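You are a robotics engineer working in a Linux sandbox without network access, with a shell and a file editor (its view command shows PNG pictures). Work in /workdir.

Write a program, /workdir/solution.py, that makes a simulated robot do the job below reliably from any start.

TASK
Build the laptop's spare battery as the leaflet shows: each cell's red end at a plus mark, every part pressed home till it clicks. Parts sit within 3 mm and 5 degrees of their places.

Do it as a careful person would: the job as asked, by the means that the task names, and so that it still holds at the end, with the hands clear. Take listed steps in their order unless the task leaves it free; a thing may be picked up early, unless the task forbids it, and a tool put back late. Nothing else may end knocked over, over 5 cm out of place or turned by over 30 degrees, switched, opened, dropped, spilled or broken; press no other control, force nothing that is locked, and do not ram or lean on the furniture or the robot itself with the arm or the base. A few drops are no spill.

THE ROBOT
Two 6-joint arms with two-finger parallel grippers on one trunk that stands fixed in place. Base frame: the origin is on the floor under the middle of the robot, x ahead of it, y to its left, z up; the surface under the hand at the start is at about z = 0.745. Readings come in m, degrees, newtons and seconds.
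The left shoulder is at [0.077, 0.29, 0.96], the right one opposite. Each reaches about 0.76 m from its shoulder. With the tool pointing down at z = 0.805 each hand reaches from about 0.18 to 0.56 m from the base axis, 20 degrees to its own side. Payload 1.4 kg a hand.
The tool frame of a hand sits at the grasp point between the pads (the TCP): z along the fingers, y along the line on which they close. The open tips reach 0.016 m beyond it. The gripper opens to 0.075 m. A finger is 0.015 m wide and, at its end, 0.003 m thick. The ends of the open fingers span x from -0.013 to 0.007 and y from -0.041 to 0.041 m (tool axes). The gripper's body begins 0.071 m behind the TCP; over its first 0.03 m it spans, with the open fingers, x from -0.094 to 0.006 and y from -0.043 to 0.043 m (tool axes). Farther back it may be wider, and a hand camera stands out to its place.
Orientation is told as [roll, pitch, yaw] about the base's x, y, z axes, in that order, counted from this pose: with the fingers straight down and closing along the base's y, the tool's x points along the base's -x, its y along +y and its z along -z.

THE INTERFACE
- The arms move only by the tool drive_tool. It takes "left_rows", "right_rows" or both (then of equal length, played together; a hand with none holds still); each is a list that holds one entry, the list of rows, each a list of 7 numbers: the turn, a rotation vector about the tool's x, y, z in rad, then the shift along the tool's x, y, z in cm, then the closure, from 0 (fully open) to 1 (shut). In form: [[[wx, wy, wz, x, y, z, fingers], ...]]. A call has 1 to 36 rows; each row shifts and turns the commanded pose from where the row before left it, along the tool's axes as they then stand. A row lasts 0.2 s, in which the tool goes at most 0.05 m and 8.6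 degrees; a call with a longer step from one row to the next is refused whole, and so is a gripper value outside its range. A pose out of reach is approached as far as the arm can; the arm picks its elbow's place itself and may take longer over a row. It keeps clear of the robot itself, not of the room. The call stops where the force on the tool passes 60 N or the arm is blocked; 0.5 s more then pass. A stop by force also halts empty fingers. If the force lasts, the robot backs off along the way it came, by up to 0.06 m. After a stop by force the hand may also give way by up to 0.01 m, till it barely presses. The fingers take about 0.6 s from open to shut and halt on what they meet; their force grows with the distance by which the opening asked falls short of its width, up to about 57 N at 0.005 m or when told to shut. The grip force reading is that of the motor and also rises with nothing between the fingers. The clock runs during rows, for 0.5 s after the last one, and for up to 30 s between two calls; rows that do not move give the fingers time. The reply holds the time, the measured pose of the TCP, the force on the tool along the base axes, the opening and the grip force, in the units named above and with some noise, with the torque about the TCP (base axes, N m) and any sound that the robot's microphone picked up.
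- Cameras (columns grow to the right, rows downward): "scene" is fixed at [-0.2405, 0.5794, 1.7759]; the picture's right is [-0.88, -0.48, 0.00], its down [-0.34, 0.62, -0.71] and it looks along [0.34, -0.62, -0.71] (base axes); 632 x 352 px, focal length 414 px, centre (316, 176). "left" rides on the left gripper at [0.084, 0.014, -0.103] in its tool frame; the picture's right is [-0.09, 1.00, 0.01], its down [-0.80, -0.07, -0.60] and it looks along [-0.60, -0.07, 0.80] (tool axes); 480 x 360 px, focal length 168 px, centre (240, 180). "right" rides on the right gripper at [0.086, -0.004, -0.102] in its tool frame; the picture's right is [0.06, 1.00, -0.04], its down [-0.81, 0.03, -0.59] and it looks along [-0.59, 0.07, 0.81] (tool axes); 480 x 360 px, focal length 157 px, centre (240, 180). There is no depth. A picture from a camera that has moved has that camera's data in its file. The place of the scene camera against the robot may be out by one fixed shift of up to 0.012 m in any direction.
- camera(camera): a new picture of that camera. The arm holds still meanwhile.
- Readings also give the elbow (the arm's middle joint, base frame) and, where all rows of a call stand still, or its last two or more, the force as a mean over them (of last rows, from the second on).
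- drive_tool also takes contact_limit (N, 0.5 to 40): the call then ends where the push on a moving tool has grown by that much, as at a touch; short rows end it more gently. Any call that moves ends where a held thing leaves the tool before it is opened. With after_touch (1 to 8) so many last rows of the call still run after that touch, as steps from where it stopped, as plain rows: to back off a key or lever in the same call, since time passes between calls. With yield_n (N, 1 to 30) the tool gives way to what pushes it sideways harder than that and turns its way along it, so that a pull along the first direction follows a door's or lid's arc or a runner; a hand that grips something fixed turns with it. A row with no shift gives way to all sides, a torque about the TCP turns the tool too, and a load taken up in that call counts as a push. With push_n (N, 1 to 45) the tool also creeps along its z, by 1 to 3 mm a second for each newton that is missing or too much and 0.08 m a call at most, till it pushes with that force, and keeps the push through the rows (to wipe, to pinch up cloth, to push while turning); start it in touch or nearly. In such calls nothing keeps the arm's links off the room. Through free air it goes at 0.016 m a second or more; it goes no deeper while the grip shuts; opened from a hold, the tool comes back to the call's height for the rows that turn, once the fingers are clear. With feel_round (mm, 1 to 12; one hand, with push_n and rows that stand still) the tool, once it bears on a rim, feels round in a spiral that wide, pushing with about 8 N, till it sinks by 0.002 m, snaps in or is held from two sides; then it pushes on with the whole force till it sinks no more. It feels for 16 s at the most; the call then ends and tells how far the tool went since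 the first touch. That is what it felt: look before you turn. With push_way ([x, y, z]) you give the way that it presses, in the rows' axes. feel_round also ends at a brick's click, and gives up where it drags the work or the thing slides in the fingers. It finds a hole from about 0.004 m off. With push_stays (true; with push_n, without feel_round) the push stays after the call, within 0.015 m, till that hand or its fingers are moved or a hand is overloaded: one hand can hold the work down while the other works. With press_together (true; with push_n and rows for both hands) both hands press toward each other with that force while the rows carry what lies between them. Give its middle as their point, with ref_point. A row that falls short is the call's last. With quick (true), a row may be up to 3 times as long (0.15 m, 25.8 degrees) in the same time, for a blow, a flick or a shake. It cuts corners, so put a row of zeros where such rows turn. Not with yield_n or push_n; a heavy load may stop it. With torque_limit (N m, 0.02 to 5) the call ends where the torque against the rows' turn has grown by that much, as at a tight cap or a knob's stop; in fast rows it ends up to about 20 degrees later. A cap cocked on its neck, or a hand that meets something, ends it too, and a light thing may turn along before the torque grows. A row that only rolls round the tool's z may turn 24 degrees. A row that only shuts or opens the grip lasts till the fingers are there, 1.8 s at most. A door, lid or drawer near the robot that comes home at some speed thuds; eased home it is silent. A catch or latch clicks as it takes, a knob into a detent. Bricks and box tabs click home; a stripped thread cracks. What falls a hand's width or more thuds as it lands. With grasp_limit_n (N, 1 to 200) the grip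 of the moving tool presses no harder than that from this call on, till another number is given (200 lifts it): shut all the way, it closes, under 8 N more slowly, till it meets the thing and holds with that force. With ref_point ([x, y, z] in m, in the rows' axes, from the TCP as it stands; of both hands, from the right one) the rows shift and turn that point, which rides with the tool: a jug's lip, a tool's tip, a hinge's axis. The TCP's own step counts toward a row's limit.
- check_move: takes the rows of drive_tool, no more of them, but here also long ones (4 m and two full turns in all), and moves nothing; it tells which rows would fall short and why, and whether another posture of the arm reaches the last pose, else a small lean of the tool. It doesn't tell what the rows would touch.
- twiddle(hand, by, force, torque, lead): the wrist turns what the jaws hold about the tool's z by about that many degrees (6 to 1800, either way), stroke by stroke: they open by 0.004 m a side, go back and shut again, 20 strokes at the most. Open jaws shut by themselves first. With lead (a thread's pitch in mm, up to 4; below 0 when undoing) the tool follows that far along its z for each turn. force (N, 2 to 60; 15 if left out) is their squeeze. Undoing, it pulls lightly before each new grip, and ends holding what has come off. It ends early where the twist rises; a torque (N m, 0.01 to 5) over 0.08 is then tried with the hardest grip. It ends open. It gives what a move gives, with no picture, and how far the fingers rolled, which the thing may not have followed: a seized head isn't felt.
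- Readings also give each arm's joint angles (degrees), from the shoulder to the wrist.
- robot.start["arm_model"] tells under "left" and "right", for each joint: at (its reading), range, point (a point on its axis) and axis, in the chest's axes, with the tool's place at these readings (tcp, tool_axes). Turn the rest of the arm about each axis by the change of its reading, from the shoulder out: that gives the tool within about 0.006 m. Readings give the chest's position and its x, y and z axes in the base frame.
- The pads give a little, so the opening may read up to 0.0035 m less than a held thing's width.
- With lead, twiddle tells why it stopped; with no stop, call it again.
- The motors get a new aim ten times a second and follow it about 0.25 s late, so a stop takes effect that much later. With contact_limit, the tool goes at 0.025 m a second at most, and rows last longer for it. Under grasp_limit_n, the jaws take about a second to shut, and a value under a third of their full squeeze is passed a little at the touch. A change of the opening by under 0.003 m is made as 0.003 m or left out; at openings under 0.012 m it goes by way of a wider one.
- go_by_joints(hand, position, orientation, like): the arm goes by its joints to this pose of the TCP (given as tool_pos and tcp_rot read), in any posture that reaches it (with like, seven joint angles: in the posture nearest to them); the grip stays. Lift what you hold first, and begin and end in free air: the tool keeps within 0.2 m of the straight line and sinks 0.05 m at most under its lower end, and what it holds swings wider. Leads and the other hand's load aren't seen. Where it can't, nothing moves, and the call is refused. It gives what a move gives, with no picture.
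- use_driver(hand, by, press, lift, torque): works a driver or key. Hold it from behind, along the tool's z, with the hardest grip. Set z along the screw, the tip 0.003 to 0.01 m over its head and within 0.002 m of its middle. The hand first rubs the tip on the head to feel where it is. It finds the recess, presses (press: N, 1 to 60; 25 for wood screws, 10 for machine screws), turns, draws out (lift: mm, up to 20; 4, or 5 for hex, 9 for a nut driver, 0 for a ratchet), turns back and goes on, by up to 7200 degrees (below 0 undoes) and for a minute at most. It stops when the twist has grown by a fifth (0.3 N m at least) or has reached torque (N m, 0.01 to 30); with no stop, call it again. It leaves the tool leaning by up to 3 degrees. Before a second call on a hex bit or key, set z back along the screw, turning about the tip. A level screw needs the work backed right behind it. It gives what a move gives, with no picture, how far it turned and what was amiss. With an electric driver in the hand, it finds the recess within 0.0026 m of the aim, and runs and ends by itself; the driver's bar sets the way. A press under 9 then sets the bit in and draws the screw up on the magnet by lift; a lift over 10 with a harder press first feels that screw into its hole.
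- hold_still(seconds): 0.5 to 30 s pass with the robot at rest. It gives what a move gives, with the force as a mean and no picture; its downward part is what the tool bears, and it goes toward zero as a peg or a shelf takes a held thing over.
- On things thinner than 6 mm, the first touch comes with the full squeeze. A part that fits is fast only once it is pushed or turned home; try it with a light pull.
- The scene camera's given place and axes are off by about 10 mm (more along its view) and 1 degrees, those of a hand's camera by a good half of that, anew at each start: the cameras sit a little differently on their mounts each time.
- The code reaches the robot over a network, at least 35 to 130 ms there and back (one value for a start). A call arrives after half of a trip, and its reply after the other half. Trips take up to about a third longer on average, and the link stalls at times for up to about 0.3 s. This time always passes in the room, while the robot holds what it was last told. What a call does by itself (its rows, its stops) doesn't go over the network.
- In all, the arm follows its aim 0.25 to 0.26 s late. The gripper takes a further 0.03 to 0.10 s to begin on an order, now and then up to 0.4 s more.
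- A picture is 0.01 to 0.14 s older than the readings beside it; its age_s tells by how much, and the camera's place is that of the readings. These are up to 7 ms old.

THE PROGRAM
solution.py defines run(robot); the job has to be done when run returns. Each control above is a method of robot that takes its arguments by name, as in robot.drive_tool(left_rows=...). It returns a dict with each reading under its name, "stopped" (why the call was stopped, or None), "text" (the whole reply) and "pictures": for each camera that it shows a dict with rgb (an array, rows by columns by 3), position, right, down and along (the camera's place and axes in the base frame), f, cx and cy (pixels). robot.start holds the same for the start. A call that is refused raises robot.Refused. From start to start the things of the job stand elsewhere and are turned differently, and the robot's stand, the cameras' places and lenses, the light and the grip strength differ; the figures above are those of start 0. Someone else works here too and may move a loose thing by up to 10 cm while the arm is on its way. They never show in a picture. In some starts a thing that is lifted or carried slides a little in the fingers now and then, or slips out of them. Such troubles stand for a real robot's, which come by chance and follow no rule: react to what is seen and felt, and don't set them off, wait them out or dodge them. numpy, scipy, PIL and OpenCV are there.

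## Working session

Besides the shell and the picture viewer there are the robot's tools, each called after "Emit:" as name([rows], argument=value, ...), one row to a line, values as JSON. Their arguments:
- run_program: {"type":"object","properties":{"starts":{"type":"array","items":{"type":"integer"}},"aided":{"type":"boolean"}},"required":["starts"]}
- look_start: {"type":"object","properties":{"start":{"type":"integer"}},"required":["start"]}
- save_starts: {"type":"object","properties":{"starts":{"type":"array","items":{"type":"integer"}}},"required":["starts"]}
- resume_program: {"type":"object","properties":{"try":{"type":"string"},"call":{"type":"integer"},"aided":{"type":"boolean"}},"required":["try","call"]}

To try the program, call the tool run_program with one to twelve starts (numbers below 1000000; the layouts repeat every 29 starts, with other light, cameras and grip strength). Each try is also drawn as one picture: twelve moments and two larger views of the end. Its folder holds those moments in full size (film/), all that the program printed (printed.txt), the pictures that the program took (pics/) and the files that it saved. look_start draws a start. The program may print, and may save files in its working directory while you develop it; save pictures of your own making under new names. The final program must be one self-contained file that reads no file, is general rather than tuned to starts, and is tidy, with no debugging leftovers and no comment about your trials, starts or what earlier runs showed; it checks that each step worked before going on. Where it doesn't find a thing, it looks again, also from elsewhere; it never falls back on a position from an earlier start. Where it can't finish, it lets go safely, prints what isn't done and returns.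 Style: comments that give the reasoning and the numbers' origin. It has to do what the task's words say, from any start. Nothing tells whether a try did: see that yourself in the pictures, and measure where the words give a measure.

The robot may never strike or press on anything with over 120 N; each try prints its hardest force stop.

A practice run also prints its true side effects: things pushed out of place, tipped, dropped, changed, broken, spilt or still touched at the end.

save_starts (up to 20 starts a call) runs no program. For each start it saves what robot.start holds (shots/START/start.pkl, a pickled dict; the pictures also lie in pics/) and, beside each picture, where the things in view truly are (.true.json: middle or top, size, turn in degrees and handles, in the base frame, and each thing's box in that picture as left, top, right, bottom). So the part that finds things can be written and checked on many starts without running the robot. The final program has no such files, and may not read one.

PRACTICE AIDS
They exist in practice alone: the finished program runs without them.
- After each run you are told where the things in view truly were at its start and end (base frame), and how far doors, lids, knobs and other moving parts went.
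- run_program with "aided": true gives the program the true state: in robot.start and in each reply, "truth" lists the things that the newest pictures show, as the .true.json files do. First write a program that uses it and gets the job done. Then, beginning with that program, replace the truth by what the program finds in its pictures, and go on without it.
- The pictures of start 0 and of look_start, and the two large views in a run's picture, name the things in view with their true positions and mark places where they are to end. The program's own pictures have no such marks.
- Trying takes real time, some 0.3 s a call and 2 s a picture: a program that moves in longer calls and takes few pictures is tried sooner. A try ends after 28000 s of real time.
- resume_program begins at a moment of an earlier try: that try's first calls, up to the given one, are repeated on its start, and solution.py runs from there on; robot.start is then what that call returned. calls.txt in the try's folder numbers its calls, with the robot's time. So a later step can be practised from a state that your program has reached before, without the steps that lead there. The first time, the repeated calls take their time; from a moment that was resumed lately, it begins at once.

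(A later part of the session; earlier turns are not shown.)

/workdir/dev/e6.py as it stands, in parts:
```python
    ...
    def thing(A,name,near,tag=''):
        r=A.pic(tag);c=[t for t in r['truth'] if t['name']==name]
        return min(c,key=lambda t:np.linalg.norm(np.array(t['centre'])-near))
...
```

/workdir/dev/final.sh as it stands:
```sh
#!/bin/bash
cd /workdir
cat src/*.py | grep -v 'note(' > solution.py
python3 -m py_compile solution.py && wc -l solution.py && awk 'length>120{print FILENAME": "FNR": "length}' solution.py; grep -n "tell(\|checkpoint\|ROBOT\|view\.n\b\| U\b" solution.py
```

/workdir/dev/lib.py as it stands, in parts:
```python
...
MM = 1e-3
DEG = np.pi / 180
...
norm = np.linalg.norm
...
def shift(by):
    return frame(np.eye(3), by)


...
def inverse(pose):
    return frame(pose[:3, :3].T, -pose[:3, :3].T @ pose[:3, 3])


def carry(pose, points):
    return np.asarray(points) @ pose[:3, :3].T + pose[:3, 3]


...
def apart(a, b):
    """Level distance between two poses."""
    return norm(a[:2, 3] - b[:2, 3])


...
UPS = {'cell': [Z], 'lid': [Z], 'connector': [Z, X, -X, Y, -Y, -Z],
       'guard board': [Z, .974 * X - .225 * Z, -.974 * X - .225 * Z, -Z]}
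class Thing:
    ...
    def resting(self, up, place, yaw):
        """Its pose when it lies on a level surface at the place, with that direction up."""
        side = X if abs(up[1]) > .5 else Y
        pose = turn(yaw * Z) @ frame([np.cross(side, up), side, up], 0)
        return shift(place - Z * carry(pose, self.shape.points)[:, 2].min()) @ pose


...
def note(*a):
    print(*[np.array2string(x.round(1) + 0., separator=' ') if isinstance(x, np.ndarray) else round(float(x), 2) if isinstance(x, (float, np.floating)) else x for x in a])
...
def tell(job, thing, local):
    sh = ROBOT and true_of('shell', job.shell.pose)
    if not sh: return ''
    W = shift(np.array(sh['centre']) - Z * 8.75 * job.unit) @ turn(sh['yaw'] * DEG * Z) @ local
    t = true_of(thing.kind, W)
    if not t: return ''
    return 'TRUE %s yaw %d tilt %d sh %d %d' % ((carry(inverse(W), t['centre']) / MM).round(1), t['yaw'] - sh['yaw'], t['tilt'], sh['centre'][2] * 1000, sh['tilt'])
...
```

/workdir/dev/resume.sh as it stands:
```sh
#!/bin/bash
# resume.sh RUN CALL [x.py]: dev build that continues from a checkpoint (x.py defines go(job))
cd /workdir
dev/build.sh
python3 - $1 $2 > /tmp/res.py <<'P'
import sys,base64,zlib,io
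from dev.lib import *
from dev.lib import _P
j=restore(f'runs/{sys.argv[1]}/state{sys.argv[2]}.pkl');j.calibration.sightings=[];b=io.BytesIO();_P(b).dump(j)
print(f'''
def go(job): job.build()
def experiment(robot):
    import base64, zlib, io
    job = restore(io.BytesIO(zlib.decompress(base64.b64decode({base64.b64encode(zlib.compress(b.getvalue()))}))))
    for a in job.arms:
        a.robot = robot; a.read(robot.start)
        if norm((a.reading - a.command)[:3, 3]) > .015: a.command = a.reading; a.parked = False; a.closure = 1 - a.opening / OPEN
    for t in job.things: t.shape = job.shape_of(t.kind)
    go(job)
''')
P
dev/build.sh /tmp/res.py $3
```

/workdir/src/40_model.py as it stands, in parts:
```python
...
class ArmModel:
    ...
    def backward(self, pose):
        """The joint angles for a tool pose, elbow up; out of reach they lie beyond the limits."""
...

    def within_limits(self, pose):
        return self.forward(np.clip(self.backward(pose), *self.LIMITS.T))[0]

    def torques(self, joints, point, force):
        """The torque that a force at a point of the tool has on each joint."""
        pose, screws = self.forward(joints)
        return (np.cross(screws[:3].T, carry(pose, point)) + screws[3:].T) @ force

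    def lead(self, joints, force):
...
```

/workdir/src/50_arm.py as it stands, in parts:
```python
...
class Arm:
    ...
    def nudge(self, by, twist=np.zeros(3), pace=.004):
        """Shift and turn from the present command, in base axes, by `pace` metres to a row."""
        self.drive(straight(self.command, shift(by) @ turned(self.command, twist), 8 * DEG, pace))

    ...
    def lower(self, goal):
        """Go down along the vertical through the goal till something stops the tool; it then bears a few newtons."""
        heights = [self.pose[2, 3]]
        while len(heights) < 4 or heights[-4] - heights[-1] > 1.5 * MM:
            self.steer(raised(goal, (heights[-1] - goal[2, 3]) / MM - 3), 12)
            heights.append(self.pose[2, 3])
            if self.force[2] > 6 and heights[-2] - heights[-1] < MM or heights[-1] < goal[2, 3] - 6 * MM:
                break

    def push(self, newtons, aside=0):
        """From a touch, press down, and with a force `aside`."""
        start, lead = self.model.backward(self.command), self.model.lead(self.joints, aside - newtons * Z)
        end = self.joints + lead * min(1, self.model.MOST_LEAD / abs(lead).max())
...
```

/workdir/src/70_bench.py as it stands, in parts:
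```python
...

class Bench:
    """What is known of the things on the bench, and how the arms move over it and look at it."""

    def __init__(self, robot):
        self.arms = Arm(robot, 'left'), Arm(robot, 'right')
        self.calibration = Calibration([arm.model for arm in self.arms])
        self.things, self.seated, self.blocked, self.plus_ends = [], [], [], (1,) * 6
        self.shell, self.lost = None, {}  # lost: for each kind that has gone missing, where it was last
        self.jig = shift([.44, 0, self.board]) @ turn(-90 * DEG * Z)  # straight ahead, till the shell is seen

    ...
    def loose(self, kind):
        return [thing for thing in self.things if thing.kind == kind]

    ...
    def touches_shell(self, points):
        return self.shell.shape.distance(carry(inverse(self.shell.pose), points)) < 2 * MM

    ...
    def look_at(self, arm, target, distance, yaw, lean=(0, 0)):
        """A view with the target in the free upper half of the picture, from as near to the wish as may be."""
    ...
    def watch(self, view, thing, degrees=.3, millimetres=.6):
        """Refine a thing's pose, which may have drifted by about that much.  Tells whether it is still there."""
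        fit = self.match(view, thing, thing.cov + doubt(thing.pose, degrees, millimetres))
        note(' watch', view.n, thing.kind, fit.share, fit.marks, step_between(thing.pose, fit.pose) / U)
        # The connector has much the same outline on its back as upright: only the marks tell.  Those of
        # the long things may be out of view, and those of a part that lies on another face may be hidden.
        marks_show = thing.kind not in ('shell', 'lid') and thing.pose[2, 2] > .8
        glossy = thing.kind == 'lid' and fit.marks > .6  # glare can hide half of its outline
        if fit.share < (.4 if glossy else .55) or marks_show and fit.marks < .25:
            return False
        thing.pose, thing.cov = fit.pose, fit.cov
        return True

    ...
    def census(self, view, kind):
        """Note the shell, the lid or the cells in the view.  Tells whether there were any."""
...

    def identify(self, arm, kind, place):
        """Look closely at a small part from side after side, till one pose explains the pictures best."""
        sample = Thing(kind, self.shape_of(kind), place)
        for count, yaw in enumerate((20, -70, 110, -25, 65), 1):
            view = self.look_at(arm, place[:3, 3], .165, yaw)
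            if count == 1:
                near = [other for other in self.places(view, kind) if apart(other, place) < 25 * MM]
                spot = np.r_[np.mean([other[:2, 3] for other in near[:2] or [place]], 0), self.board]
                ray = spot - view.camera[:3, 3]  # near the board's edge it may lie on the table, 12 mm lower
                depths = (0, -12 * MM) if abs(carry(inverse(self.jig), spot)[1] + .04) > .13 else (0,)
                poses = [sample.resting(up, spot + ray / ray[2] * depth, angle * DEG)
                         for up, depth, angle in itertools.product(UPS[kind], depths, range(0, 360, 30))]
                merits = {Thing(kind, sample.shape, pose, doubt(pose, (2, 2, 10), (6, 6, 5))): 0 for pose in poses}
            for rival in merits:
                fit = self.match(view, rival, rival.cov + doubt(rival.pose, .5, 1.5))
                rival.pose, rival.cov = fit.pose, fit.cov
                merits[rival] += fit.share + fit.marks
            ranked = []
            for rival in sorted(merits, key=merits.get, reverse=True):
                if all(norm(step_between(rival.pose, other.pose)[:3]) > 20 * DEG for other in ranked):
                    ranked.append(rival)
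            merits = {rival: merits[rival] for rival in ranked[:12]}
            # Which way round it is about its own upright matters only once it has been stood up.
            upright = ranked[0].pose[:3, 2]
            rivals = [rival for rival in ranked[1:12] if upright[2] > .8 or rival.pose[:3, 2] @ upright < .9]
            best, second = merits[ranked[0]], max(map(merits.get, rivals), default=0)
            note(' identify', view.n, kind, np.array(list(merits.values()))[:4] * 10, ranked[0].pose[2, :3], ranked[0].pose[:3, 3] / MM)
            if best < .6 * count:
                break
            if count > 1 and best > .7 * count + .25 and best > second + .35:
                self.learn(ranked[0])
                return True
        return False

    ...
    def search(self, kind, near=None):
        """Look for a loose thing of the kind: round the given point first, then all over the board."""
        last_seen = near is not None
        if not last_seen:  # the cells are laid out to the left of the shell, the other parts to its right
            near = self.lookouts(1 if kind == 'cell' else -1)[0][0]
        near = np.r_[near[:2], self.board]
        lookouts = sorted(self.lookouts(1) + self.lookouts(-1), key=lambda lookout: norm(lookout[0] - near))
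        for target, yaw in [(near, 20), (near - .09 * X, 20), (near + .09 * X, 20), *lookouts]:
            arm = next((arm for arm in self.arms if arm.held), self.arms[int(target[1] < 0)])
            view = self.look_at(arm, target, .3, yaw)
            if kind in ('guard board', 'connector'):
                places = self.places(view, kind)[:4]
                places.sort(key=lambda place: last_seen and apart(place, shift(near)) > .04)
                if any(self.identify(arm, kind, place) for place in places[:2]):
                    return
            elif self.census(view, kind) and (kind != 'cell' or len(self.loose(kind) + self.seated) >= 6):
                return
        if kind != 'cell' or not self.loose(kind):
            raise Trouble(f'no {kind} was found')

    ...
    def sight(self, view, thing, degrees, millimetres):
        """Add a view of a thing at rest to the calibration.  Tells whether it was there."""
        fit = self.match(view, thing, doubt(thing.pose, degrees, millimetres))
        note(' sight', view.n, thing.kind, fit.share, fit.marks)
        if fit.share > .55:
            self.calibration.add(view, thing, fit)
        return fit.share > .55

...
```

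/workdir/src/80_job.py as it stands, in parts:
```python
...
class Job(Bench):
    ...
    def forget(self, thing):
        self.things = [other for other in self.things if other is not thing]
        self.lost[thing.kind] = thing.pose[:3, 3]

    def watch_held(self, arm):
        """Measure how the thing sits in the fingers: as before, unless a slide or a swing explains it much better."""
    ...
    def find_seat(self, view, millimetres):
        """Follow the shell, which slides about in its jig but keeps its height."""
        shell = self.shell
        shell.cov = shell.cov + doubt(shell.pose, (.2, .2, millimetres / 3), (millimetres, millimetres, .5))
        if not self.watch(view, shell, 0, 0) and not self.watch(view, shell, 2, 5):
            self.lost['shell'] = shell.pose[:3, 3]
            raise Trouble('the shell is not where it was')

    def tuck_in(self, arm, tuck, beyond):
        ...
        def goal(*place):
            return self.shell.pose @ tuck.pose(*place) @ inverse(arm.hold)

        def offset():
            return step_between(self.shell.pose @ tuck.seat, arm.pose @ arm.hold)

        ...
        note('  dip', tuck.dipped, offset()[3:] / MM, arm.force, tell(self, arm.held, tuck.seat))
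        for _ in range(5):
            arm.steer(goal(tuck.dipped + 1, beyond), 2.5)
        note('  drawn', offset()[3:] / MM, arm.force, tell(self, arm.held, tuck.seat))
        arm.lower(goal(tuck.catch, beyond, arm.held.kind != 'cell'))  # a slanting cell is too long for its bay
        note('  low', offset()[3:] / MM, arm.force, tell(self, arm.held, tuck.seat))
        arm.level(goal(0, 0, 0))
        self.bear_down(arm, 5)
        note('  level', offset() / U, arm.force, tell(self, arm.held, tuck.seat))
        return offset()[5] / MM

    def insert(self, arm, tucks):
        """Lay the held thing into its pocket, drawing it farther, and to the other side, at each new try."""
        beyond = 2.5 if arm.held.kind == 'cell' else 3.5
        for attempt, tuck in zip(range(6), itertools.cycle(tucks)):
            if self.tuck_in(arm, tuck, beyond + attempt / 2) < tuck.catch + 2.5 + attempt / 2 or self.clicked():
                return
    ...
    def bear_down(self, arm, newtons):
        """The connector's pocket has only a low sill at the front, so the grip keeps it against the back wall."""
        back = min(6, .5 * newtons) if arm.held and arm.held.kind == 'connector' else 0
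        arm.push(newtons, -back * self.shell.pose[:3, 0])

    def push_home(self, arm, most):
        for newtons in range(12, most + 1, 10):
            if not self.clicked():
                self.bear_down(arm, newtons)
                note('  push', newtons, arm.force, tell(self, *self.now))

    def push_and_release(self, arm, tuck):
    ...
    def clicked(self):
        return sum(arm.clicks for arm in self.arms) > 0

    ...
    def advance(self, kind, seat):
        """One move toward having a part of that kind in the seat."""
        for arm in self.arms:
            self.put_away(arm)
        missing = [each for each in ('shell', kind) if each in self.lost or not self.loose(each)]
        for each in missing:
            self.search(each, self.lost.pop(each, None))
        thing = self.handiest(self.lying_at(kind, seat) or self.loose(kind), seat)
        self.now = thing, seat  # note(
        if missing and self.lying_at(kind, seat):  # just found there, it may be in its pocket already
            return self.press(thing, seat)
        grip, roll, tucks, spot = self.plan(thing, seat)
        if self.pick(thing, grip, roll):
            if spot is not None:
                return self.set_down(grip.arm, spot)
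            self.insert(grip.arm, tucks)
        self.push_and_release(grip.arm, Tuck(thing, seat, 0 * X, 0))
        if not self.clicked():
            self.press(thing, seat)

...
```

```bash
cd /workdir && cat /tmp/bash_jobs.1000/f2bfe132b0ea/stdout; for r in 35 36; do sed -n '/===== conn/,/===== lid/p' runs/041_start$r/log.txt | grep "PLAN\|identify\|TROUBLE" | cut -c1-110; done
```

```text
base margins [0.37 0.44 0.63 0.8 ] mean right [0.79 0.7  0.91 0.7 ]
  -0.23 041_start15 680 84 [0.75 0.07 0.53 0.04] [0.87 0.02 0.7  0.03] [-0.  1. -0.]
  -0.09 041_start15 665 84 [ 0.84 -0.02  0.66  0.07] [ 0.86 -0.02  0.75  0.05] [-0.  1.  0.]
  -0.02 041_start32 755 180 [0.8 0.  1.  0. ] [ 0.74 -0.01  1.    0.09] [0. 0. 1.]
  0.18 041_start15 699 84 [0.64 0.12 0.85 0.24] [0.84 0.01 0.76 0.07] [-0.  1. -0.]
  0.37 032_start4 762 90 [0.73 0.73 0.94 0.78] [0.92 0.56 0.89 0.44] [-0. -0.  1.]
  0.39 039_start10 71 90 [0.75 0.69 0.01 0.08] [0.57 0.52 0.   0.05] [-0. -0.  1.]
  0.42 040_start16 81 90 [0.86 0.73 0.97 0.72] [0.84 0.48 0.97 0.58] [ 0. -0.  1.]
  0.43 041_start15 75 90 [0.78 0.24 1.   0.6 ] [0.65 0.28 0.77 0.5 ] [-0.  0.  1.]
unsigned margins [0.27 0.38 0.56 0.79] mean right [0.91 0.7  0.92 0.7 ]
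  -0.23 041_start15 665 84 [ 0.66 -0.    0.75 -0.  ] [ 0.86 -0.02  0.75  0.05] [-0.  1.  0.]
  -0.18 041_start15 680 84 [ 0.89  0.07  0.56 -0.04] [0.87 0.02 0.74 0.03] [-0.  1. -0.]
  -0.06 041_start32 755 180 [0.98 0.   1.   0.  ] [ 0.96 -0.01  1.    0.09] [0. 0. 1.]
  0.09 041_start15 699 84 [0.64 0.12 0.9  0.18] [0.84 0.01 0.84 0.05] [-0.  1. -0.]
  0.24 041_start36 83 90 [0.94 0.72 0.94 0.67] [0.9  0.55 0.99 0.6 ] [0. 0. 1.]
  0.37 040_start16 81 90 [0.86 0.71 0.97 0.72] [0.84 0.5  0.96 0.58] [ 0. -0.  1.]
  0.38 039_start15 73 90 [0.93 0.62 0.99 0.61] [0.82 0.53 1.   0.43] [-0.  0.  1.]
  0.38 039_start10 642 0 [0.99 0.66 1.   0.61] [0.9  0.57 0.81 0.61] [1. 0. 0.]
PLAN connector 6.35 20.64 right [ 0. -1.  0.] 32.92 0 True
 identify 646 connector [6.7 5.6 5.3 5. ] [1. 0. 0.] [ 218.5 -515.6  771.8]
 identify 648 connector [8.8 8.2 7.8 7.6] [0. 0. 1.] [ 214.2 -508.9  778.2]
 identify 650 connector [4.4 4.1 4.1 4. ] [0. 0. 1.] [ 230.7 -506.8  773.8]
 identify 654 connector [5.7 5.3 4.8 4.8] [1. 0. 0.] [ 193.4 -502.   772. ]
 identify 656 connector [6.3 5.8 5.7 4.5] [0. 0. 1.] [ 221.  -527.1  770.8]
 identify 658 connector [11.1  9.8  9.6  8.3] [1. 0. 0.] [ 226.7 -501.   755.4]
 identify 662 connector [4.5 4.1 3.8 3.8] [1. 0. 0.] [ 227.4 -476.1  763.6]
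 identify 664 connector [2.8 2.6 2.5 2.4] [0. 0. 1.] [ 379.3 -429.1  768.8]
 identify 668 connector [5.4 4.2 3.9 3.7] [0. 0. 1.] [ 405.6 -336.6  767.5]
TROUBLE 668 there is no place to look from
 identify 672 connector [6.6 5.3 4.8 4.8] [0. 0. 1.] [ 218.6 -507.5  772.5]
 identify 674 connector [10.3  9.1  8.3  8. ] [0. 0. 1.] [ 215.7 -502.1  779.9]
 identify 676 connector [1.5 0.9 0.7 0.5] [0. 0. 1.] [ 335.1 -396.1  766.8]
 identify 680 connector [6.4 5.1 4.9 4.9] [1. 0. 0.] [ 205.3 -509.9  773.1]
 identify 682 connector [9.4 9.3 7.3 6.7] [0. 0. 1.] [ 209.7 -513.1  771.3]
 identify 686 connector [4.4 3.5 3.4 3.3] [0. 0. 1.] [ 273.9 -491.5  768. ]
 identify 688 connector [2.5 2.3 2.1 1.6] [ 0. -1.  0.] [ 437.5 -377.   773.9]
 identify 692 connector [5.  3.8 3.2 3.2] [0. 0. 1.] [ 407.7 -339.8  768.1]
 identify 694 connector [5.7 5.6 5.4 5. ] [0. 0. 1.] [ 212.8 -527.2  771.5]
 identify 700 connector [4.8 4.  3.9 3.7] [0. 0. 1.] [ 324.6 -491.9  768.2]
 identify 704 connector [5.5 2.8 2.7 2.6] [0. 0. 1.] [ 294.3 -242.6  769.7]
 identify 706 connector [7.5 6.9 6.8 6.6] [1. 0. 0.] [ 323.2 -496.3  766.2]
 identify 708 connector [9.7 9.7 9.6 9.6] [1. 0. 0.] [ 322.3 -495.9  767.7]
 identify 713 connector [17.   6.9  6.6  6. ] [0. 0. 1.] [271.7  35.1 768.2]
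 identify 715 connector [30.6 12.9 11.4 10.8] [0. 0. 1.] [272.4  34.9 769.2]
PLAN connector 0.98 4.17 right [ 0. -1.  0.] 0.88 0 False
PLAN connector 7.08 20.69 right [ 0. -1.  0.] 32.69 0 True
 identify 635 connector [7.5 6.5 6.5 6.3] [-1.  0.  0.] [ 355.8 -107.1  769.2]
 identify 637 connector [10.9  9.7  9.4  8.9] [-1.  0.  0.] [ 355.1 -108.8  773. ]
 identify 639 connector [5.9 5.4 5.3 4.6] [0. 1. 0.] [ 306.9 -432.2  767.7]
 identify 643 connector [6.  5.5 4.8 4.6] [-1.  0.  0.] [ 354.  -156.9  769.6]
 identify 645 connector [7.1 6.5 6.2 6. ] [1. 0. 0.] [ 236.  -584.1  769.2]
 identify 647 connector [13.1 11.8 10.2 10. ] [0. 1. 0.] [ 224.3 -577.4  776.8]
 identify 650 connector [18.7 16.1 16.1 15.9] [1.  0.  0.1] [ 215.6 -577.4  750. ]
 identify 652 connector [21.7 20.9 20.3 19.6] [1.  0.  0.1] [ 212.6 -575.3  747. ]
TROUBLE 654 there is no place to look from
 identify 658 connector [7.8 7.2 6.2 6. ] [1. 0. 0.] [ 458.5 -583.1  765.9]
 identify 660 connector [13.  11.6 10.4 10.1] [0. 0. 1.] [ 454.2 -577.9  775. ]
 identify 662 connector [19.6 19.2 15.7 15.3] [0. 0. 1.] [ 452.5 -578.4  779.1]
 identify 664 connector [25.2 23.1 20.  18.6] [1. 0. 0.] [ 459.4 -579.8  768.5]
 identify 666 connector [32.3 28.8 24.2 24.1] [1. 0. 0.] [ 458.9 -582.5  770.6]
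 identify 672 connector [8.6 6.5 6.4 6.3] [0. 0. 1.] [ 357.3 -202.3  770.9]
 identify 674 connector [14.5 12.4 11.9 11.9] [1. 0. 0.] [ 357.6 -230.9  766.3]
 identify 676 connector [19.1 18.9 17.7 16.5] [-1.  0.  0.] [ 366.3 -209.2  768.4]
 identify 678 connector [26.8 23.  22.4 22.1] [1. 0. 0.] [ 361.3 -228.   763.5]
 identify 680 connector [34.3 28.8 28.4 26.3] [1. 0. 0.] [ 362.9 -227.8  764. ]
 identify 684 connector [6.2 5.7 4.8 4.7] [ 0.  0. -1.] [ 526.7 -452.   764.2]
 identify 686 connector [7.9 7.3 6.6 6.6] [ 0.  0. -1.] [ 516.4 -448.   770.4]
 identify 688 connector [6.8 6.6 6.3 6.2] [0. 1. 0.] [ 471.9 -411.4  767.9]
 identify 690 connector [10.4 10.2  9.9  9.8] [0. 1. 0.] [ 475.4 -431.6  776.9]
 identify 694 connector [15.2  9.   8.3  8.3] [0. 0. 1.] [266.7 -45.9 767.1]
 identify 696 connector [30.6 16.8 16.6 16.3] [0. 0. 1.] [266.6 -46.6 767.5]
PLAN connector 0.93 4.07 right [ 0. -1.  0.] 0.81 0 False
```

```bash
cd /workdir && grep -A1 " watch [0-9]* \(connector 0.65 0.33\|connector 0.57 0.66\|connector 0.73 0.32\|cell 0.64 0.28\)" runs/03[6-9]*/log.txt runs/04*/log.txt | cut -c1-170; grep -h -B1 "lies connector" runs/03[3-9]*/log.txt runs/04*/log.txt | grep watch | awk '{printf "%s/%s ",$4,$5}'; python3 -m dev.show 041_start35 215,273 3 120,20,360,240
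```

```text
runs/036_start2/log.txt: watch 710 connector 0.65 0.33 [ 0.3  0.1  0.2 -0.3  0.6 -0.6]
runs/036_start2/log.txt: watch 713 connector 0.57 0.66 [-0.1  0.3 -0.1  0.7 -0.8  0.6]
runs/036_start2/log.txt-  z 10.16
--
runs/036_start7/log.txt: watch 638 connector 0.73 0.32 [ 0.  -0.5 -0.1 -0.1  0.2 -0.1]
runs/036_start7/log.txt-  z 11.73
--
runs/039_start15/log.txt: watch 126 cell 0.64 0.28 [-0.2 -0.7  1.  -1.2 -1.  -2.7]
runs/039_start15/log.txt-  lies cell [-0.3 -0.7  0.9  4.6 -0.5  3.4] TRUE [-0.3  0.7  9.2] yaw 0 tilt 62 sh 765 1
1.0/0.65 0.95/0.56 1.0/0.71 0.98/0.68 0.99/0.65 0.98/0.34 0.96/-0.02 1.0/-0.08 1.0/-0.1 0.66/0.0 1.0/0.56 0.99/0.61 0.99/0.7 1.0/0.6 1.0/0.67 0.97/0.33 0.93/0.66 1.0/0.68 0.67/0.25 0.73/0.29 1.0/0.0 1.0/0.77 0.87/0.63 0.99/0.69 
```

View /workdir/v/a.png

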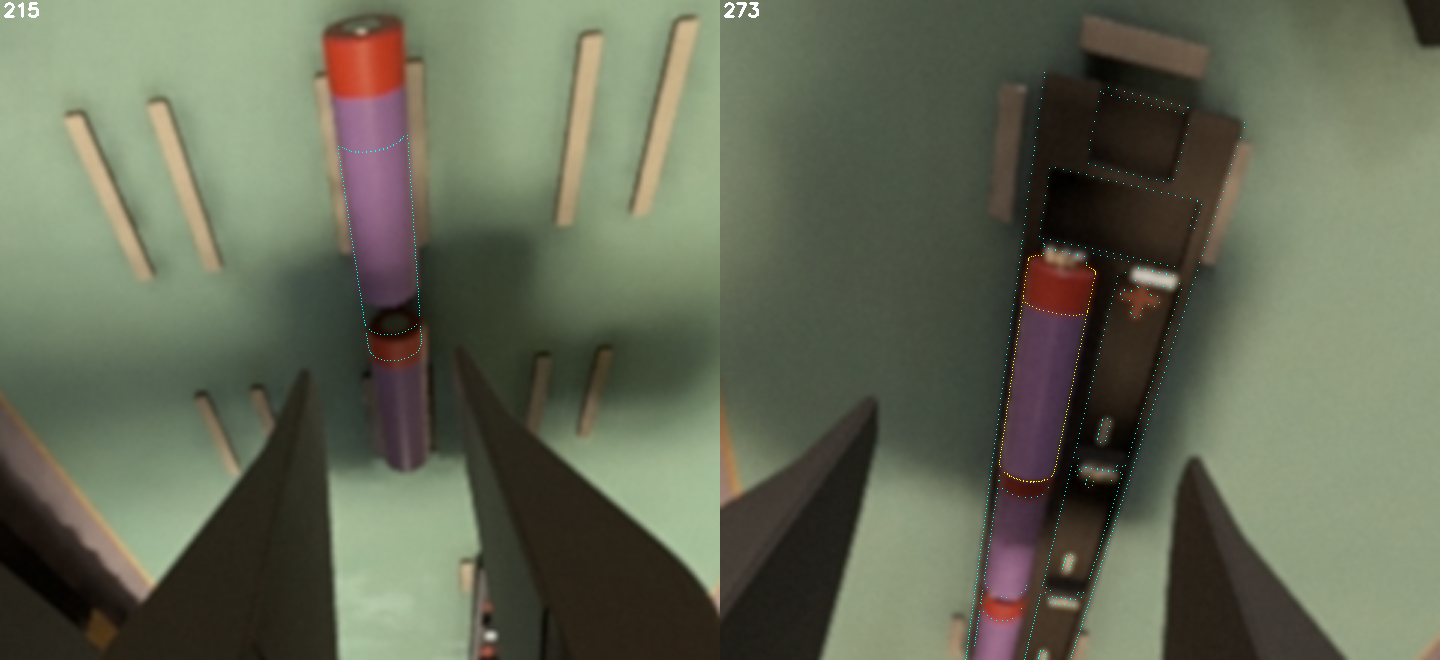

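```bash
cd /workdir && python3 - <<'E'
from dev.ed import *
sub('src/40_model.py',
"""    def within_limits(self, pose):
""","""    def within_limits(self, pose):
        \"\"\"The pose, drawn in level if it is out of reach, and with all joints in their ranges.\"\"\"
        inward = (self.base - pose[:3, 3]) * (1, 1, 0)
        for _ in range(60):
            if self.backward(pose)[2] >= self.LIMITS[2, 0]:
                break
            pose = shift(inward / norm(inward) * MM) @ pose
""")
sub('src/50_arm.py',
"""            if self.force[2] > 6 and heights[-2] - heights[-1] < MM or heights[-1] < goal[2, 3] - 6 * MM:
                break
""","""            if self.force[2] > 6 and heights[-2] - heights[-1] < MM or heights[-1] < goal[2, 3] - 6 * MM:
                return
        for _ in range(4):
            if self.force[2] < 3.5:  # stretched out, the arm gives 4 mm for each newton
                self.nudge(-5 * MM * Z)
""")
sub('src/70_bench.py',
"""        self.shell, self.lost = None, {}  # lost: for each kind that has gone missing, where it was last
""","""        self.shell, self.lost = None, {}  # lost: the things that have gone missing, by kind
""",
"""        marks_show = thing.kind not in ('shell', 'lid') and thing.pose[2, 2] > .8
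        glossy = thing.kind == 'lid' and fit.marks > .6  # glare can hide half of its outline
        if fit.share < (.4 if glossy else .55) or marks_show and fit.marks < .25:
            return False
""","""        with_marks, without = LEAST_SHARES[thing.kind]
        if fit.share < (with_marks if fit.marks > .3 or thing.pose[2, 2] < .8 else without):
            return False
""",
"""        # The connector has much the same outline on its back as upright: only the marks tell.  Those of
        # the long things may be out of view, and those of a part that lies on another face may be hidden.
""","",
"""class Bench:
""","""# The share of its outline by which an upright thing is known again, with and without its marks in sight.
# Cells in a row and the connector's faces look alike, so these need their marks; glare can hide half the lid.
LEAST_SHARES = {'shell': (.55, .55), 'cell': (.55, np.inf), 'guard board': (.55, .85),
                'connector': (.55, np.inf), 'lid': (.4, .55)}


class Bench:
""",
"""                ray = spot - view.camera[:3, 3]  # near the board's edge it may lie on the table, 12 mm lower
                depths = (0, -12 * MM) if abs(carry(inverse(self.jig), spot)[1] + .04) > .13 else (0,)
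                poses = [sample.resting(up, spot + ray / ray[2] * depth, angle * DEG)
                         for up, depth, angle in itertools.product(UPS[kind], depths, range(0, 360, 30))]
""","""                ray = spot - view.camera[:3, 3]
                poses = [sample.resting(up, spot + ray / ray[2] * level * MM, angle * DEG)
                         for up, level, angle in itertools.product(UPS[kind], self.levels(spot), range(0, 360, 30))]
""",
"""    def identify(self, arm, kind, place):""","""    def levels(self, spot):
        \"\"\"Heights over the board (mm) at which a part may rest there: also in or on the shell, or on the table.\"\"\"
        if self.touches_shell([spot + 8 * MM * Z]):
            return 0, 7, 14
        return (0, -12) if abs(carry(inverse(self.jig), spot)[1] + .04) > .13 else (0,)

    def identify(self, arm, kind, place):""",
"""            merits = {rival: merits[rival] for rival in ranked[:12]}
""","""            if count > 1:  # a single view can mislead, as when a face in shade is darker than the board
                merits = {rival: merits[rival] for rival in ranked[:12]}
""",
"np.array(list(merits.values()))[:4] * 10","np.array([merits[r] for r in ranked[:4]]) * 10",
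"best > second + .35:","best > second + max(.35, 1.1 / count):",
"""            arm = next((arm for arm in self.arms if arm.held), self.arms[int(target[1] < 0)])
            view = self.look_at(arm, target, .3, yaw)
            if kind in ('guard board', 'connector'):
                places = self.places(view, kind)[:4]
                places.sort(key=lambda place: last_seen and apart(place, shift(near)) > .04)
                if any(self.identify(arm, kind, place) for place in places[:2]):
                    return
            elif self.census(view, kind) and (kind != 'cell' or len(self.loose(kind) + self.seated) >= 6):
                return
""","""            arm = next((arm for arm in self.arms if arm.held), self.arms[int(target[1] < 0)])
            with contextlib.suppress(Trouble):  # a view that can't be had is left out
                view = self.look_at(arm, target, .3, yaw)
                if kind in ('guard board', 'connector'):
                    places = self.places(view, kind)[:4]
                    places.sort(key=lambda place: last_seen and apart(place, shift(near)) > .04)
                    if any(self.identify(arm, kind, place) for place in places[:2]):
                        return
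                elif self.census(view, kind) and (kind != 'cell' or len(self.loose(kind) + self.seated) >= 6):
                    return
""")
sub('src/80_job.py',
"        self.lost[thing.kind] = thing.pose[:3, 3]\n","        self.lost[thing.kind] = thing\n",
"            self.lost['shell'] = shell.pose[:3, 3]\n","            self.lost['shell'] = shell\n",
"            self.search(each, self.lost.pop(each, None))\n","            self.search(each, self.lost.pop(each).pose[:3, 3] if each in self.lost else None)\n",
"""        for newtons in range(12, most + 1, 10):
            if not self.clicked():
                self.bear_down(arm, newtons)
                note('  push', newtons, arm.force, tell(self, *self.now))
""","""        with contextlib.suppress(Trouble):  # a stop means that the arm can push no harder
            for newtons in range(12, most + 1, 10):
                if not self.clicked():
                    self.bear_down(arm, newtons)
                    note('  push', newtons, arm.force, tell(self, *self.now))
""",
"""        note('  level', offset() / U, arm.force, tell(self, arm.held, tuck.seat))
        return offset()[5] / MM
""","""        note('  level', offset() / U, arm.force, tell(self, arm.held, tuck.seat))
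        height = offset()[5] / MM
        if arm.held.kind == 'connector':  # on the rim it would stand only 2.5 mm higher, so look as well
            self.find_seat(self.watch_held(arm), 2.5)
            note('  seen', offset() / U, tell(self, arm.held, tuck.seat))
            height += 2.5 * (norm(offset()[3:5]) > 2 * MM)
        return height
""")
E
dev/final.sh; dev/resume.sh 041_start32 626
```

```text
1684 solution.py
```

Emit:
resume_program(try="041_start32", call=626, aided=true)

```text
start 32: the program ran to its end; ended at 1485 s after 365 calls; force stops 0; side effects: none; picture: runs/042_start32/film.png
truly, at the start (base frame, m): battery cell middle [0.374, 0.355, 0.764], turned 70.0 degrees; battery cell middle [0.477, 0.35, 0.764], turned -93.0 degrees; battery cell middle [0.572, 0.353, 0.764], turned -75.0 degrees; battery cell middle [0.361, 0.225, 0.764], turned 81.0 degrees; battery cell middle [0.473, 0.265, 0.764], turned -93.0 degrees; battery cell middle [0.575, 0.194, 0.764], turned -71.0 degrees; guard board middle [0.335, -0.288, 0.763], turned -21.0 degrees; battery connector middle [0.358, -0.229, 0.762], turned -67.0 degrees; battery lid middle [0.529, -0.218, 0.764], turned -103.0 degrees; teal battery work board middle [0.477, 0.05, 0.752], turned -93.0 degrees; battery shell middle [0.515, 0.046, 0.766], turned -93.0 degrees
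truly, at the end (base frame, m): battery cell middle [0.508, 0.132, 0.767], turned -93.0 degrees; battery cell middle [0.532, 0.131, 0.767], turned -93.0 degrees; battery cell middle [0.505, 0.065, 0.769], turned -92.0 degrees; battery cell middle [0.529, 0.064, 0.769], turned -93.0 degrees; battery cell middle [0.526, -0.004, 0.77], turned -94.0 degrees; battery cell middle [0.501, -0.003, 0.77], turned -93.0 degrees; guard board middle [0.512, -0.047, 0.772], turned -93.0 degrees; battery connector middle [0.509, -0.066, 0.776], turned -93.0 degrees; battery lid middle [0.529, -0.217, 0.764], turned -103.0 degrees; battery shell middle [0.516, 0.046, 0.766], turned -93.0 degrees; teal battery work board middle [0.477, 0.05, 0.752], turned -93.0 degrees; battery leaflet middle [0.826, 0.071, 0.877], turned -92.0 degrees
in press
    raise Trouble(f'the {thing.kind} did not click home')
<run_path>.Trouble: the connector did not click home
```

```bash
cd /workdir && cat runs/042*/log.txt | cut -c1-150 | grep -v "  z "
```

```text
===== connector call 0 t 831
PLAN connector 5.68 21.63 right [ 0. -1.  0.] 33.72 0 True
 watch 4 connector 0.9 0.57 [ 0.4  0.   0.   0.2 -0.5 -0.7]
 watch 7 connector 0.89 0.74 [ 0.1  0.   0.   0.4  0.2 -0.5]
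 grip 20.6 21.48 [-0.2  0.4 -0.5  0.  -0.6 -1. ]
 held 13 0.86 0.87 0.86 0 [-0.1 -0.1  0.   0.1 -0.3  0.1]
 identify 35 connector [15.  10.3  9.3  9. ] [0. 0. 1.] [ 393.5 -112.2  760. ]
 identify 37 connector [30.8 21.9 19.  18.6] [0. 0. 1.] [ 393.5 -111.2  760.6]
PLAN connector 1.03 5.38 right [ 0. -1.  0.] -10.78 0 False
 watch 40 connector 1.0 0.68 [-0.1 -0.1 -0.1 -0.2  0.3 -0.6]
 watch 43 connector 1.0 0.75 [-0.1 -0.1  0.   0.   0.  -0.8]
 grip 20.7 21.48 [-0.2  0.2  0.2  1.6  0.5  0.2]
 held 51 0.7 0.7 0.7 0 [-0.1 -0.1 -0.1 -0.3 -0.4  0.2]
 held 54 0.97 0.97 0.97 0 [ 0.  -0.4  0.   0.1 -0.1 -0.1]
 watch 54 shell 0.87 0.33 [ 0.   0.  -0.1  1.8  1.4 -0.4]
 held 57 0.96 0.96 0.96 0 [-0.1 -0.1 -0.1  0.1  0.   0.1]
 watch 57 shell 0.91 0.79 [ 0.   0.   0.   0.1 -0.2 -0.1]
  over [-1. -1.  0.] [ 9.9  2.6  0.2  3.   1.1 14. ] TRUE [ 4.5  2.1 16.6] yaw 1 tilt 10 sh 766 1
  dip 6.63 [3.7 1.8 6. ] [ 0.  -0.2  4.6] TRUE [5.5 2.2 9.6] yaw 1 tilt 10 sh 766 1
  drawn [-1.2 -2.3  6.5] [ 0.2 -1.8  2.4] TRUE [ 1.7 -1.   9.6] yaw 0 tilt 11 sh 766 1
  low [-3.4 -2.8  5.7] [-0.6 -2.3  5.5] TRUE [-0.3 -1.1  9.6] yaw 0 tilt 11 sh 766 1
  level [ 0.   2.1  0.2 -5.  -2.5  5.5] [-0.4 -2.6  5.3] TRUE [-0.3 -0.1  8.6] yaw 0 tilt 2 sh 766 1
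 held 76 0.97 0.97 0.98 0 [ 0.  -0.2  0.   0.   0.   0. ]
 watch 76 shell 0.81 0.81 [-0.1  0.1  0.3 -2.7 -2.6  0.1]
  seen [ 0.2  1.9 -0.1 -2.3 -0.3  5.3] TRUE [-0.3 -0.1  8.6] yaw 0 tilt 2 sh 766 1
  push 12 [-0.8 -6.5 12.3] TRUE [-0.3 -0.1  9.6] yaw 0 tilt 2 sh 765 1
  push 22 [-0.6 -5.  19.5] TRUE [-0.3 -0.1  7.6] yaw 0 tilt 2 sh 765 1
  push 32 [ 0.4 -4.6 28.3] TRUE [-0.3 -0.1  6.6] yaw 0 tilt 2 sh 765 1
  push 42 [ 1.1 -5.  39.3] TRUE [-0.3 -0.1  6.6] yaw 0 tilt 2 sh 765 1
  push 12 [ 0.5 -5.8 11.1] TRUE [-0.3 -0.1  6.6] yaw 0 tilt 3 sh 765 1
  push 22 [ 0.9 -5.4 22.5] TRUE [-0.3 -0.1  6.6] yaw 0 tilt 3 sh 765 1
  push 32 [ 0.5 -3.8 29.7] TRUE [-0.3 -0.1  6.6] yaw 0 tilt 3 sh 765 1
  push 42 [-0.7 -4.5 37.8] TRUE [-0.3 -0.1  6.6] yaw 0 tilt 3 sh 765 1
  push 52 [ 0.5 -5.1 50.7] TRUE [-0.3 -0.1  6.6] yaw 0 tilt 3 sh 765 1
PRESS 3.29 right 0.78 10
 watch 96 shell 0.77 0.87 [ 0.1  0.  -0.2  1.7  2.5  0.3]
 watch 96 connector 0.65 0.31 [-0.6  0.7 -0.1 -1.8  1.1  1.8]
  lies connector [-0.6  3.2 -0.1 -1.8  1.1  7.9] TRUE [23.7  0.1 -4.4] yaw 180 tilt 180 sh 766 1
  touch -0.0 [-0.2  0.2 -0.1  1.   0.7  3.1] TRUE [23.7  0.1 -4.4] yaw 180 tilt 180 sh 766 1
  push 12 [ 1.1  0.2 11.3] TRUE [23.7  0.1 -3.4] yaw 180 tilt 180 sh 765 1
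  push 22 [ 0.2 -0.7 19.8] TRUE [23.7  0.1 -3.4] yaw 180 tilt 180 sh 765 1
  push 32 [ 1.5 -0.8 28.7] TRUE [23.7  0.1 -3.4] yaw 180 tilt 180 sh 765 1
  push 42 [-0.1 -1.3 41. ] TRUE [23.7  0.1 -3.4] yaw 180 tilt 180 sh 765 1
  push 52 [-1.3 -2.8 50.3] TRUE [23.7  0.1 -3.4] yaw 180 tilt 180 sh 765 1
 watch 119 shell 0.77 0.88 [ 0.   0.   0.   0.1 -0.5  0.1]
 watch 119 connector 0.68 0.31 [ 0.3  1.8 -0.5  0.7  0.1  1.4]
  lies connector [-0.3  5.  -0.6 -1.   1.2  9.3] TRUE [23.7  0.1 -4.4] yaw 180 tilt 180 sh 766 1
  touch -0.0 [ 0.1  0.2 -0.1  0.8  0.1  2. ] TRUE [23.7  0.1 -4.4] yaw 180 tilt 180 sh 766 1
  push 12 [ 1.7  0.2 11.1] TRUE [23.7  0.1 -3.4] yaw 180 tilt 180 sh 765 1
  push 22 [ 0.8  0.3 21.2] TRUE [23.7  0.1 -3.4] yaw 180 tilt 180 sh 765 1
  push 32 [ 0.  -0.2 29.7] TRUE [23.7  0.1 -3.4] yaw 180 tilt 180 sh 765 1
  push 42 [ 2.  -0.2 41.7] TRUE [23.7  0.1 -3.4] yaw 180 tilt 180 sh 765 1
  push 52 [-0.1 -1.4 50.4] TRUE [23.7  0.1 -3.4] yaw 180 tilt 180 sh 765 1
TROUBLE 142 the connector did not click home
PLAN connector 4.93 5.25 right [ 0. -1.  0.] -15.65 0 False
 watch 145 connector 0.59 -0.26 [-0.2 -0.7 -0.1 -8.9  1.6  1.6]
 watch 145 connector 0.75 -0.07 [ 0.6 -9.2  2.1 -3.7  2.5  6.2]
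TROUBLE 145 the connector is not where it was
 identify 149 connector [7.9 7.6 7.5 7.4] [-1.  0.  0.] [504.1 -90.7 757.2]
 identify 151 connector [17.7 17.4 16.8 16.3] [0. 0. 1.] [501.2 -90.6 760. ]
 identify 153 connector [27.5 25.5 25.  24. ] [ 0.  0. -1.] [503.2 -90.  759.9]
 identify 155 connector [37.2 35.4 34.4 34.3] [ 0.  0. -1.] [501.4 -89.8 759.4]
 identify 157 connector [44.9 43.1 42.2 40.9] [ 0.  0. -1.] [501.8 -90.  760. ]
 identify 159 connector [5.7 5.7 5.5 5.5] [0. 0. 1.] [ 454.4 -331.6  757.3]
 identify 163 connector [8.3 7.8 7.6 7.4] [-1.  0.  0.] [504.5 -91.2 757.1]
 identify 165 connector [16.9 16.8 16.6 16.5] [ 0.  0. -1.] [501.8 -90.  759.7]
 identify 167 connector [25.9 25.7 25.1 24.6] [ 0.  0. -1.] [502.4 -89.8 759.9]
 identify 169 connector [35.5 34.5 34.3 33.7] [ 0.  0. -1.] [501.3 -89.5 759.7]
 identify 171 connector [43.  42.3 41.8 40.6] [ 0.  0. -1.] [501.6 -89.9 760. ]
 identify 173 connector [8.7 6.3 5.6 4.9] [0. 0. 1.] [542.9 -71.3 757.4]
 identify 176 connector [12.6 11.8 10.1  9.9] [0. 0. 1.] [543.2 -72.8 755.7]
 identify 178 connector [17.3 16.1 13.  12.8] [0. 0. 1.] [542.8 -71.3 753.8]
 identify 182 connector [8.  7.9 7.7 7.3] [0. 1. 0.] [509.5 -89.9 751.6]
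 identify 184 connector [17.2 16.9 16.6 16.5] [ 0.  0. -1.] [501.3 -90.4 760.1]
 identify 186 connector [28.6 24.7 24.3 23.9] [ 0.  0. -1.] [502.2 -89.9 760.2]
PRESS 4.65 right 0.74 10
 watch 188 shell 0.72 0.88 [ 0.   0.   0.1 -0.6 -0.1  0.5]
 watch 188 connector 1.0 0.0 [ 0.3  0.   0.1 -0.7 -0.4 -0.4]
  lies connector [  0.8 179.8   0.7  24.1  -0.3  -5.6] TRUE [23.7  0.1 -4.4] yaw 180 tilt 180 sh 766 1
TROUBLE 188 the connector lies askew
PLAN connector 8.7 42.73 left [0. 1. 0.] -32.67 -10 True
 watch 192 connector 0.83 0.7 [ 0.   0.3 -0.1  0.6 -2.1  1.5]
 watch 195 connector 0.92 0.21 [ 0.2  0.1  0.3 -0.9  0.2  1.2]
 grip 22.8 21.48 [-0.2 -0.2  0.2 -1.2  0.9 -0.5]
 held 210 0.45 0.47 0.46 0 [ 0.3 -0.3  0.   0.5  0.6  0.5]
 identify 233 connector [14.8 10.3  9.4  8.9] [1. 0. 0.] [411.  121.9 756.1]
 identify 235 connector [29.9 22.3 18.9 18.6] [1. 0. 0.] [410.7 121.2 756.6]
PLAN connector 5.32 21.77 right [0. 1. 0.] -32.61 0 True
 watch 238 connector 0.99 0.73 [-0.2 -0.1 -0.5  0.8  0.5 -2.5]
 watch 241 connector 0.63 0.74 [ 0.2  0.4 -0.1  0.5 -0.7  0.3]
 grip 20.7 21.48 [-0.2 -0.2  0.  -0.8  0.4  0.5]
 held 251 0.63 0.63 0.63 0 [ 0.  -0.1 -0.1  0.2  0.2 -0.1]
 identify 265 connector [17.3 13.4 10.   9.9] [0. 0. 1.] [ 388.5 -185.9  760.2]
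 identify 267 connector [33.9 24.5 20.  19.7] [0. 0. 1.] [ 388.2 -186.5  759.6]
PLAN connector 1.3 8.12 right [0. 1. 0.] 12.12 0 False
 watch 270 connector 0.93 0.64 [ 0.   0.1  0.1  0.8 -1.1 -0.2]
 watch 273 connector 0.9 0.65 [ 0.  -0.1  0.1  0.   0.2  0.1]
 grip 20.6 21.48 [-0.3  0.2  0.2  0.1  0.6  1.4]
 held 281 0.81 0.84 0.83 0 [ 0.   0.1  0.  -0.5  0.3  0.1]
 held 284 0.91 0.91 0.92 0 [ 0.  -0.5  0.  -0.1  0.   0.1]
 watch 284 shell 0.95 0.77 [ 0.   0.   0.  -0.9 -0.6  0. ]
 held 287 0.91 0.91 0.91 0 [ 0.  -0.5  0.  -0.1  0.   0.1]
 watch 287 shell 0.95 0.78 [-0.1 -0.1  0.   0.2  0.6 -0.1]
  over [-1.  1.  0.] [-10.1   1.8  -0.1   3.3  -1.7  14.5] TRUE [ 1.8 -2.  17.6] yaw 0 tilt 11 sh 766 1
  dip 6.63 [ 2.6 -0.7  6.8] [ 1.2 -0.2  2.3] TRUE [ 1.7 -1.   9.6] yaw -1 tilt 10 sh 766 1
  drawn [-0.8  3.1  7.8] [ 3.7 -1.2  2. ] TRUE [-0.4  1.9  9.6] yaw -1 tilt 11 sh 766 1
  low [-1.2  3.1  6.6] [-0.3 -3.2  6. ] TRUE [-0.4  1.9  9.6] yaw -1 tilt 11 sh 766 1
  level [ 0.   2.   0.6 -1.2  1.1  4.9] [ 0.1 -2.6  6.2] TRUE [-0.4  0.9  8.6] yaw 0 tilt 1 sh 766 1
 held 304 0.82 0.85 0.85 0 [ 0.  -0.2  0.  -0.1  0.   0.1]
 watch 304 shell 0.89 0.74 [-0.2 -0.1  0.4 -1.6 -0.1 -1. ]
  seen [0.1 1.9 0.3 0.1 0.1 5.4] TRUE [-0.4  0.9  8.6] yaw 0 tilt 1 sh 766 1
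  push 12 [-0.4 -6.2 11. ] TRUE [-0.3 -0.1  8.6] yaw 0 tilt 1 sh 765 1
  push 22 [-1.1 -5.6 20.8] TRUE [-0.3 -0.1  7.6] yaw 0 tilt 0 sh 765 1
  push 32 [ 2.6 -4.3 29. ] TRUE [-0.3 -0.1  6.6] yaw 0 tilt 1 sh 765 1
  push 42 [-0.2 -5.7 41.4] TRUE [-0.3 -0.1  6.6] yaw 0 tilt 1 sh 765 1
  push 12 [ 0.7 -5.4 13.2] TRUE [-0.3 -0.1  6.6] yaw 0 tilt 1 sh 765 1
  push 22 [-0.9 -5.8 22.8] TRUE [-0.3 -0.1  6.6] yaw 0 tilt 1 sh 765 1
  push 32 [-0.8 -4.2 28.9] TRUE [-0.3 -0.1  6.6] yaw 0 tilt 1 sh 765 1
  push 42 [ 0.6 -5.6 41.6] TRUE [-0.3 -0.1  6.6] yaw 0 tilt 0 sh 765 1
   [316] ['stopped in row 8 (right hand): the arm was blocked (hand on something outside); the commanded pose is now the measured one']
  reset False [0.2 0.2 2. ]
PRESS 4.71 right 0.86 10
 watch 324 shell 0.83 0.79 [ 0.   0.1 -0.2  2.8  0.8  0.2]
 watch 324 connector 1.0 0.74 [ 1.3 -1.2  0.3  0.7 -0.5  1.2]
  lies connector [ 1.3  1.3  0.3  0.8 -0.5  7.1] TRUE [-0.3 -0.1  7.6] yaw 0 tilt 3 sh 766 1
  touch -0.0 [-0.1  0.   0.1  0.5 -2.1 -7.1] TRUE [-0.3 -0.1  7.6] yaw 0 tilt 2 sh 766 1
  push 12 [-0.2  0.6 10. ] TRUE [-0.3 -0.1  7.6] yaw 0 tilt 6 sh 765 1
  push 22 [-0.4 -0.7 20.1] TRUE [-0.3 -1.1  7.6] yaw 0 tilt 8 sh 765 1
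  push 32 [ 0.9  1.6 28.1] TRUE [-0.3 -1.1  6.6] yaw 0 tilt 9 sh 765 1
  push 42 [-1.3  0.3 39.3] TRUE [-0.3 -1.1  6.6] yaw 0 tilt 9 sh 765 1
  push 52 [ 0.2 -0.9 50.2] TRUE [-0.3 -0.1  6.6] yaw 0 tilt 10 sh 765 1
 watch 345 shell 0.83 0.87 [ 0.   0.   0.1  0.3 -0.1  0.6]
 watch 345 connector 0.98 0.44 [ 2.6 -1.1  1.6  0.1 -1.5  0.5]
  lies connector [ 3.9  0.2  1.9  0.9 -2.1  7.6] TRUE [-0.3 -1.1  7.6] yaw 0 tilt 11 sh 766 1
  touch -0.0 [ 0.2 -0.1  0.  -0.3 -1.4 -5.6] TRUE [-0.3 -1.1  7.6] yaw 0 tilt 10 sh 766 1
  push 12 [-0.7 -0.1 10.8] TRUE [-0.3 -1.1  8.6] yaw 0 tilt 10 sh 765 1
  push 22 [ 0.4 -0.4 19.9] TRUE [-0.3 -1.1  8.6] yaw 0 tilt 10 sh 765 1
  push 32 [ 0.4  0.9 28.1] TRUE [-0.3 -1.1  7.6] yaw 0 tilt 10 sh 765 1
  push 42 [ 0.   0.8 40.3] TRUE [-0.3 -1.1  6.6] yaw 0 tilt 10 sh 765 1
  push 52 [-1.5 -0.5 48.8] TRUE [-0.3 -1.1  6.6] yaw 0 tilt 10 sh 765 1
TROUBLE 365 the connector did not click home
Traceback (most recent call last):
  File "solution.py", line 1786, in run
    try: _run(ROBOT)
  File "solution.py", line 1754, in experiment
    go(job)
  File "solution.py", line 1746, in go
    def go(job): job.build()
  File "solution.py", line 1693, in build
    self.install(kind, seat)
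  File "solution.py", line 1669, in install
    self.advance(kind, seat)
  File "solution.py", line 1658, in advance
    self.press(thing, seat)
  File "solution.py", line 1624, in press
    raise Trouble(f'the {thing.kind} did not click home')
<run_path>.Trouble: the connector did not click home

cpu 136 call 365 t 1485
```

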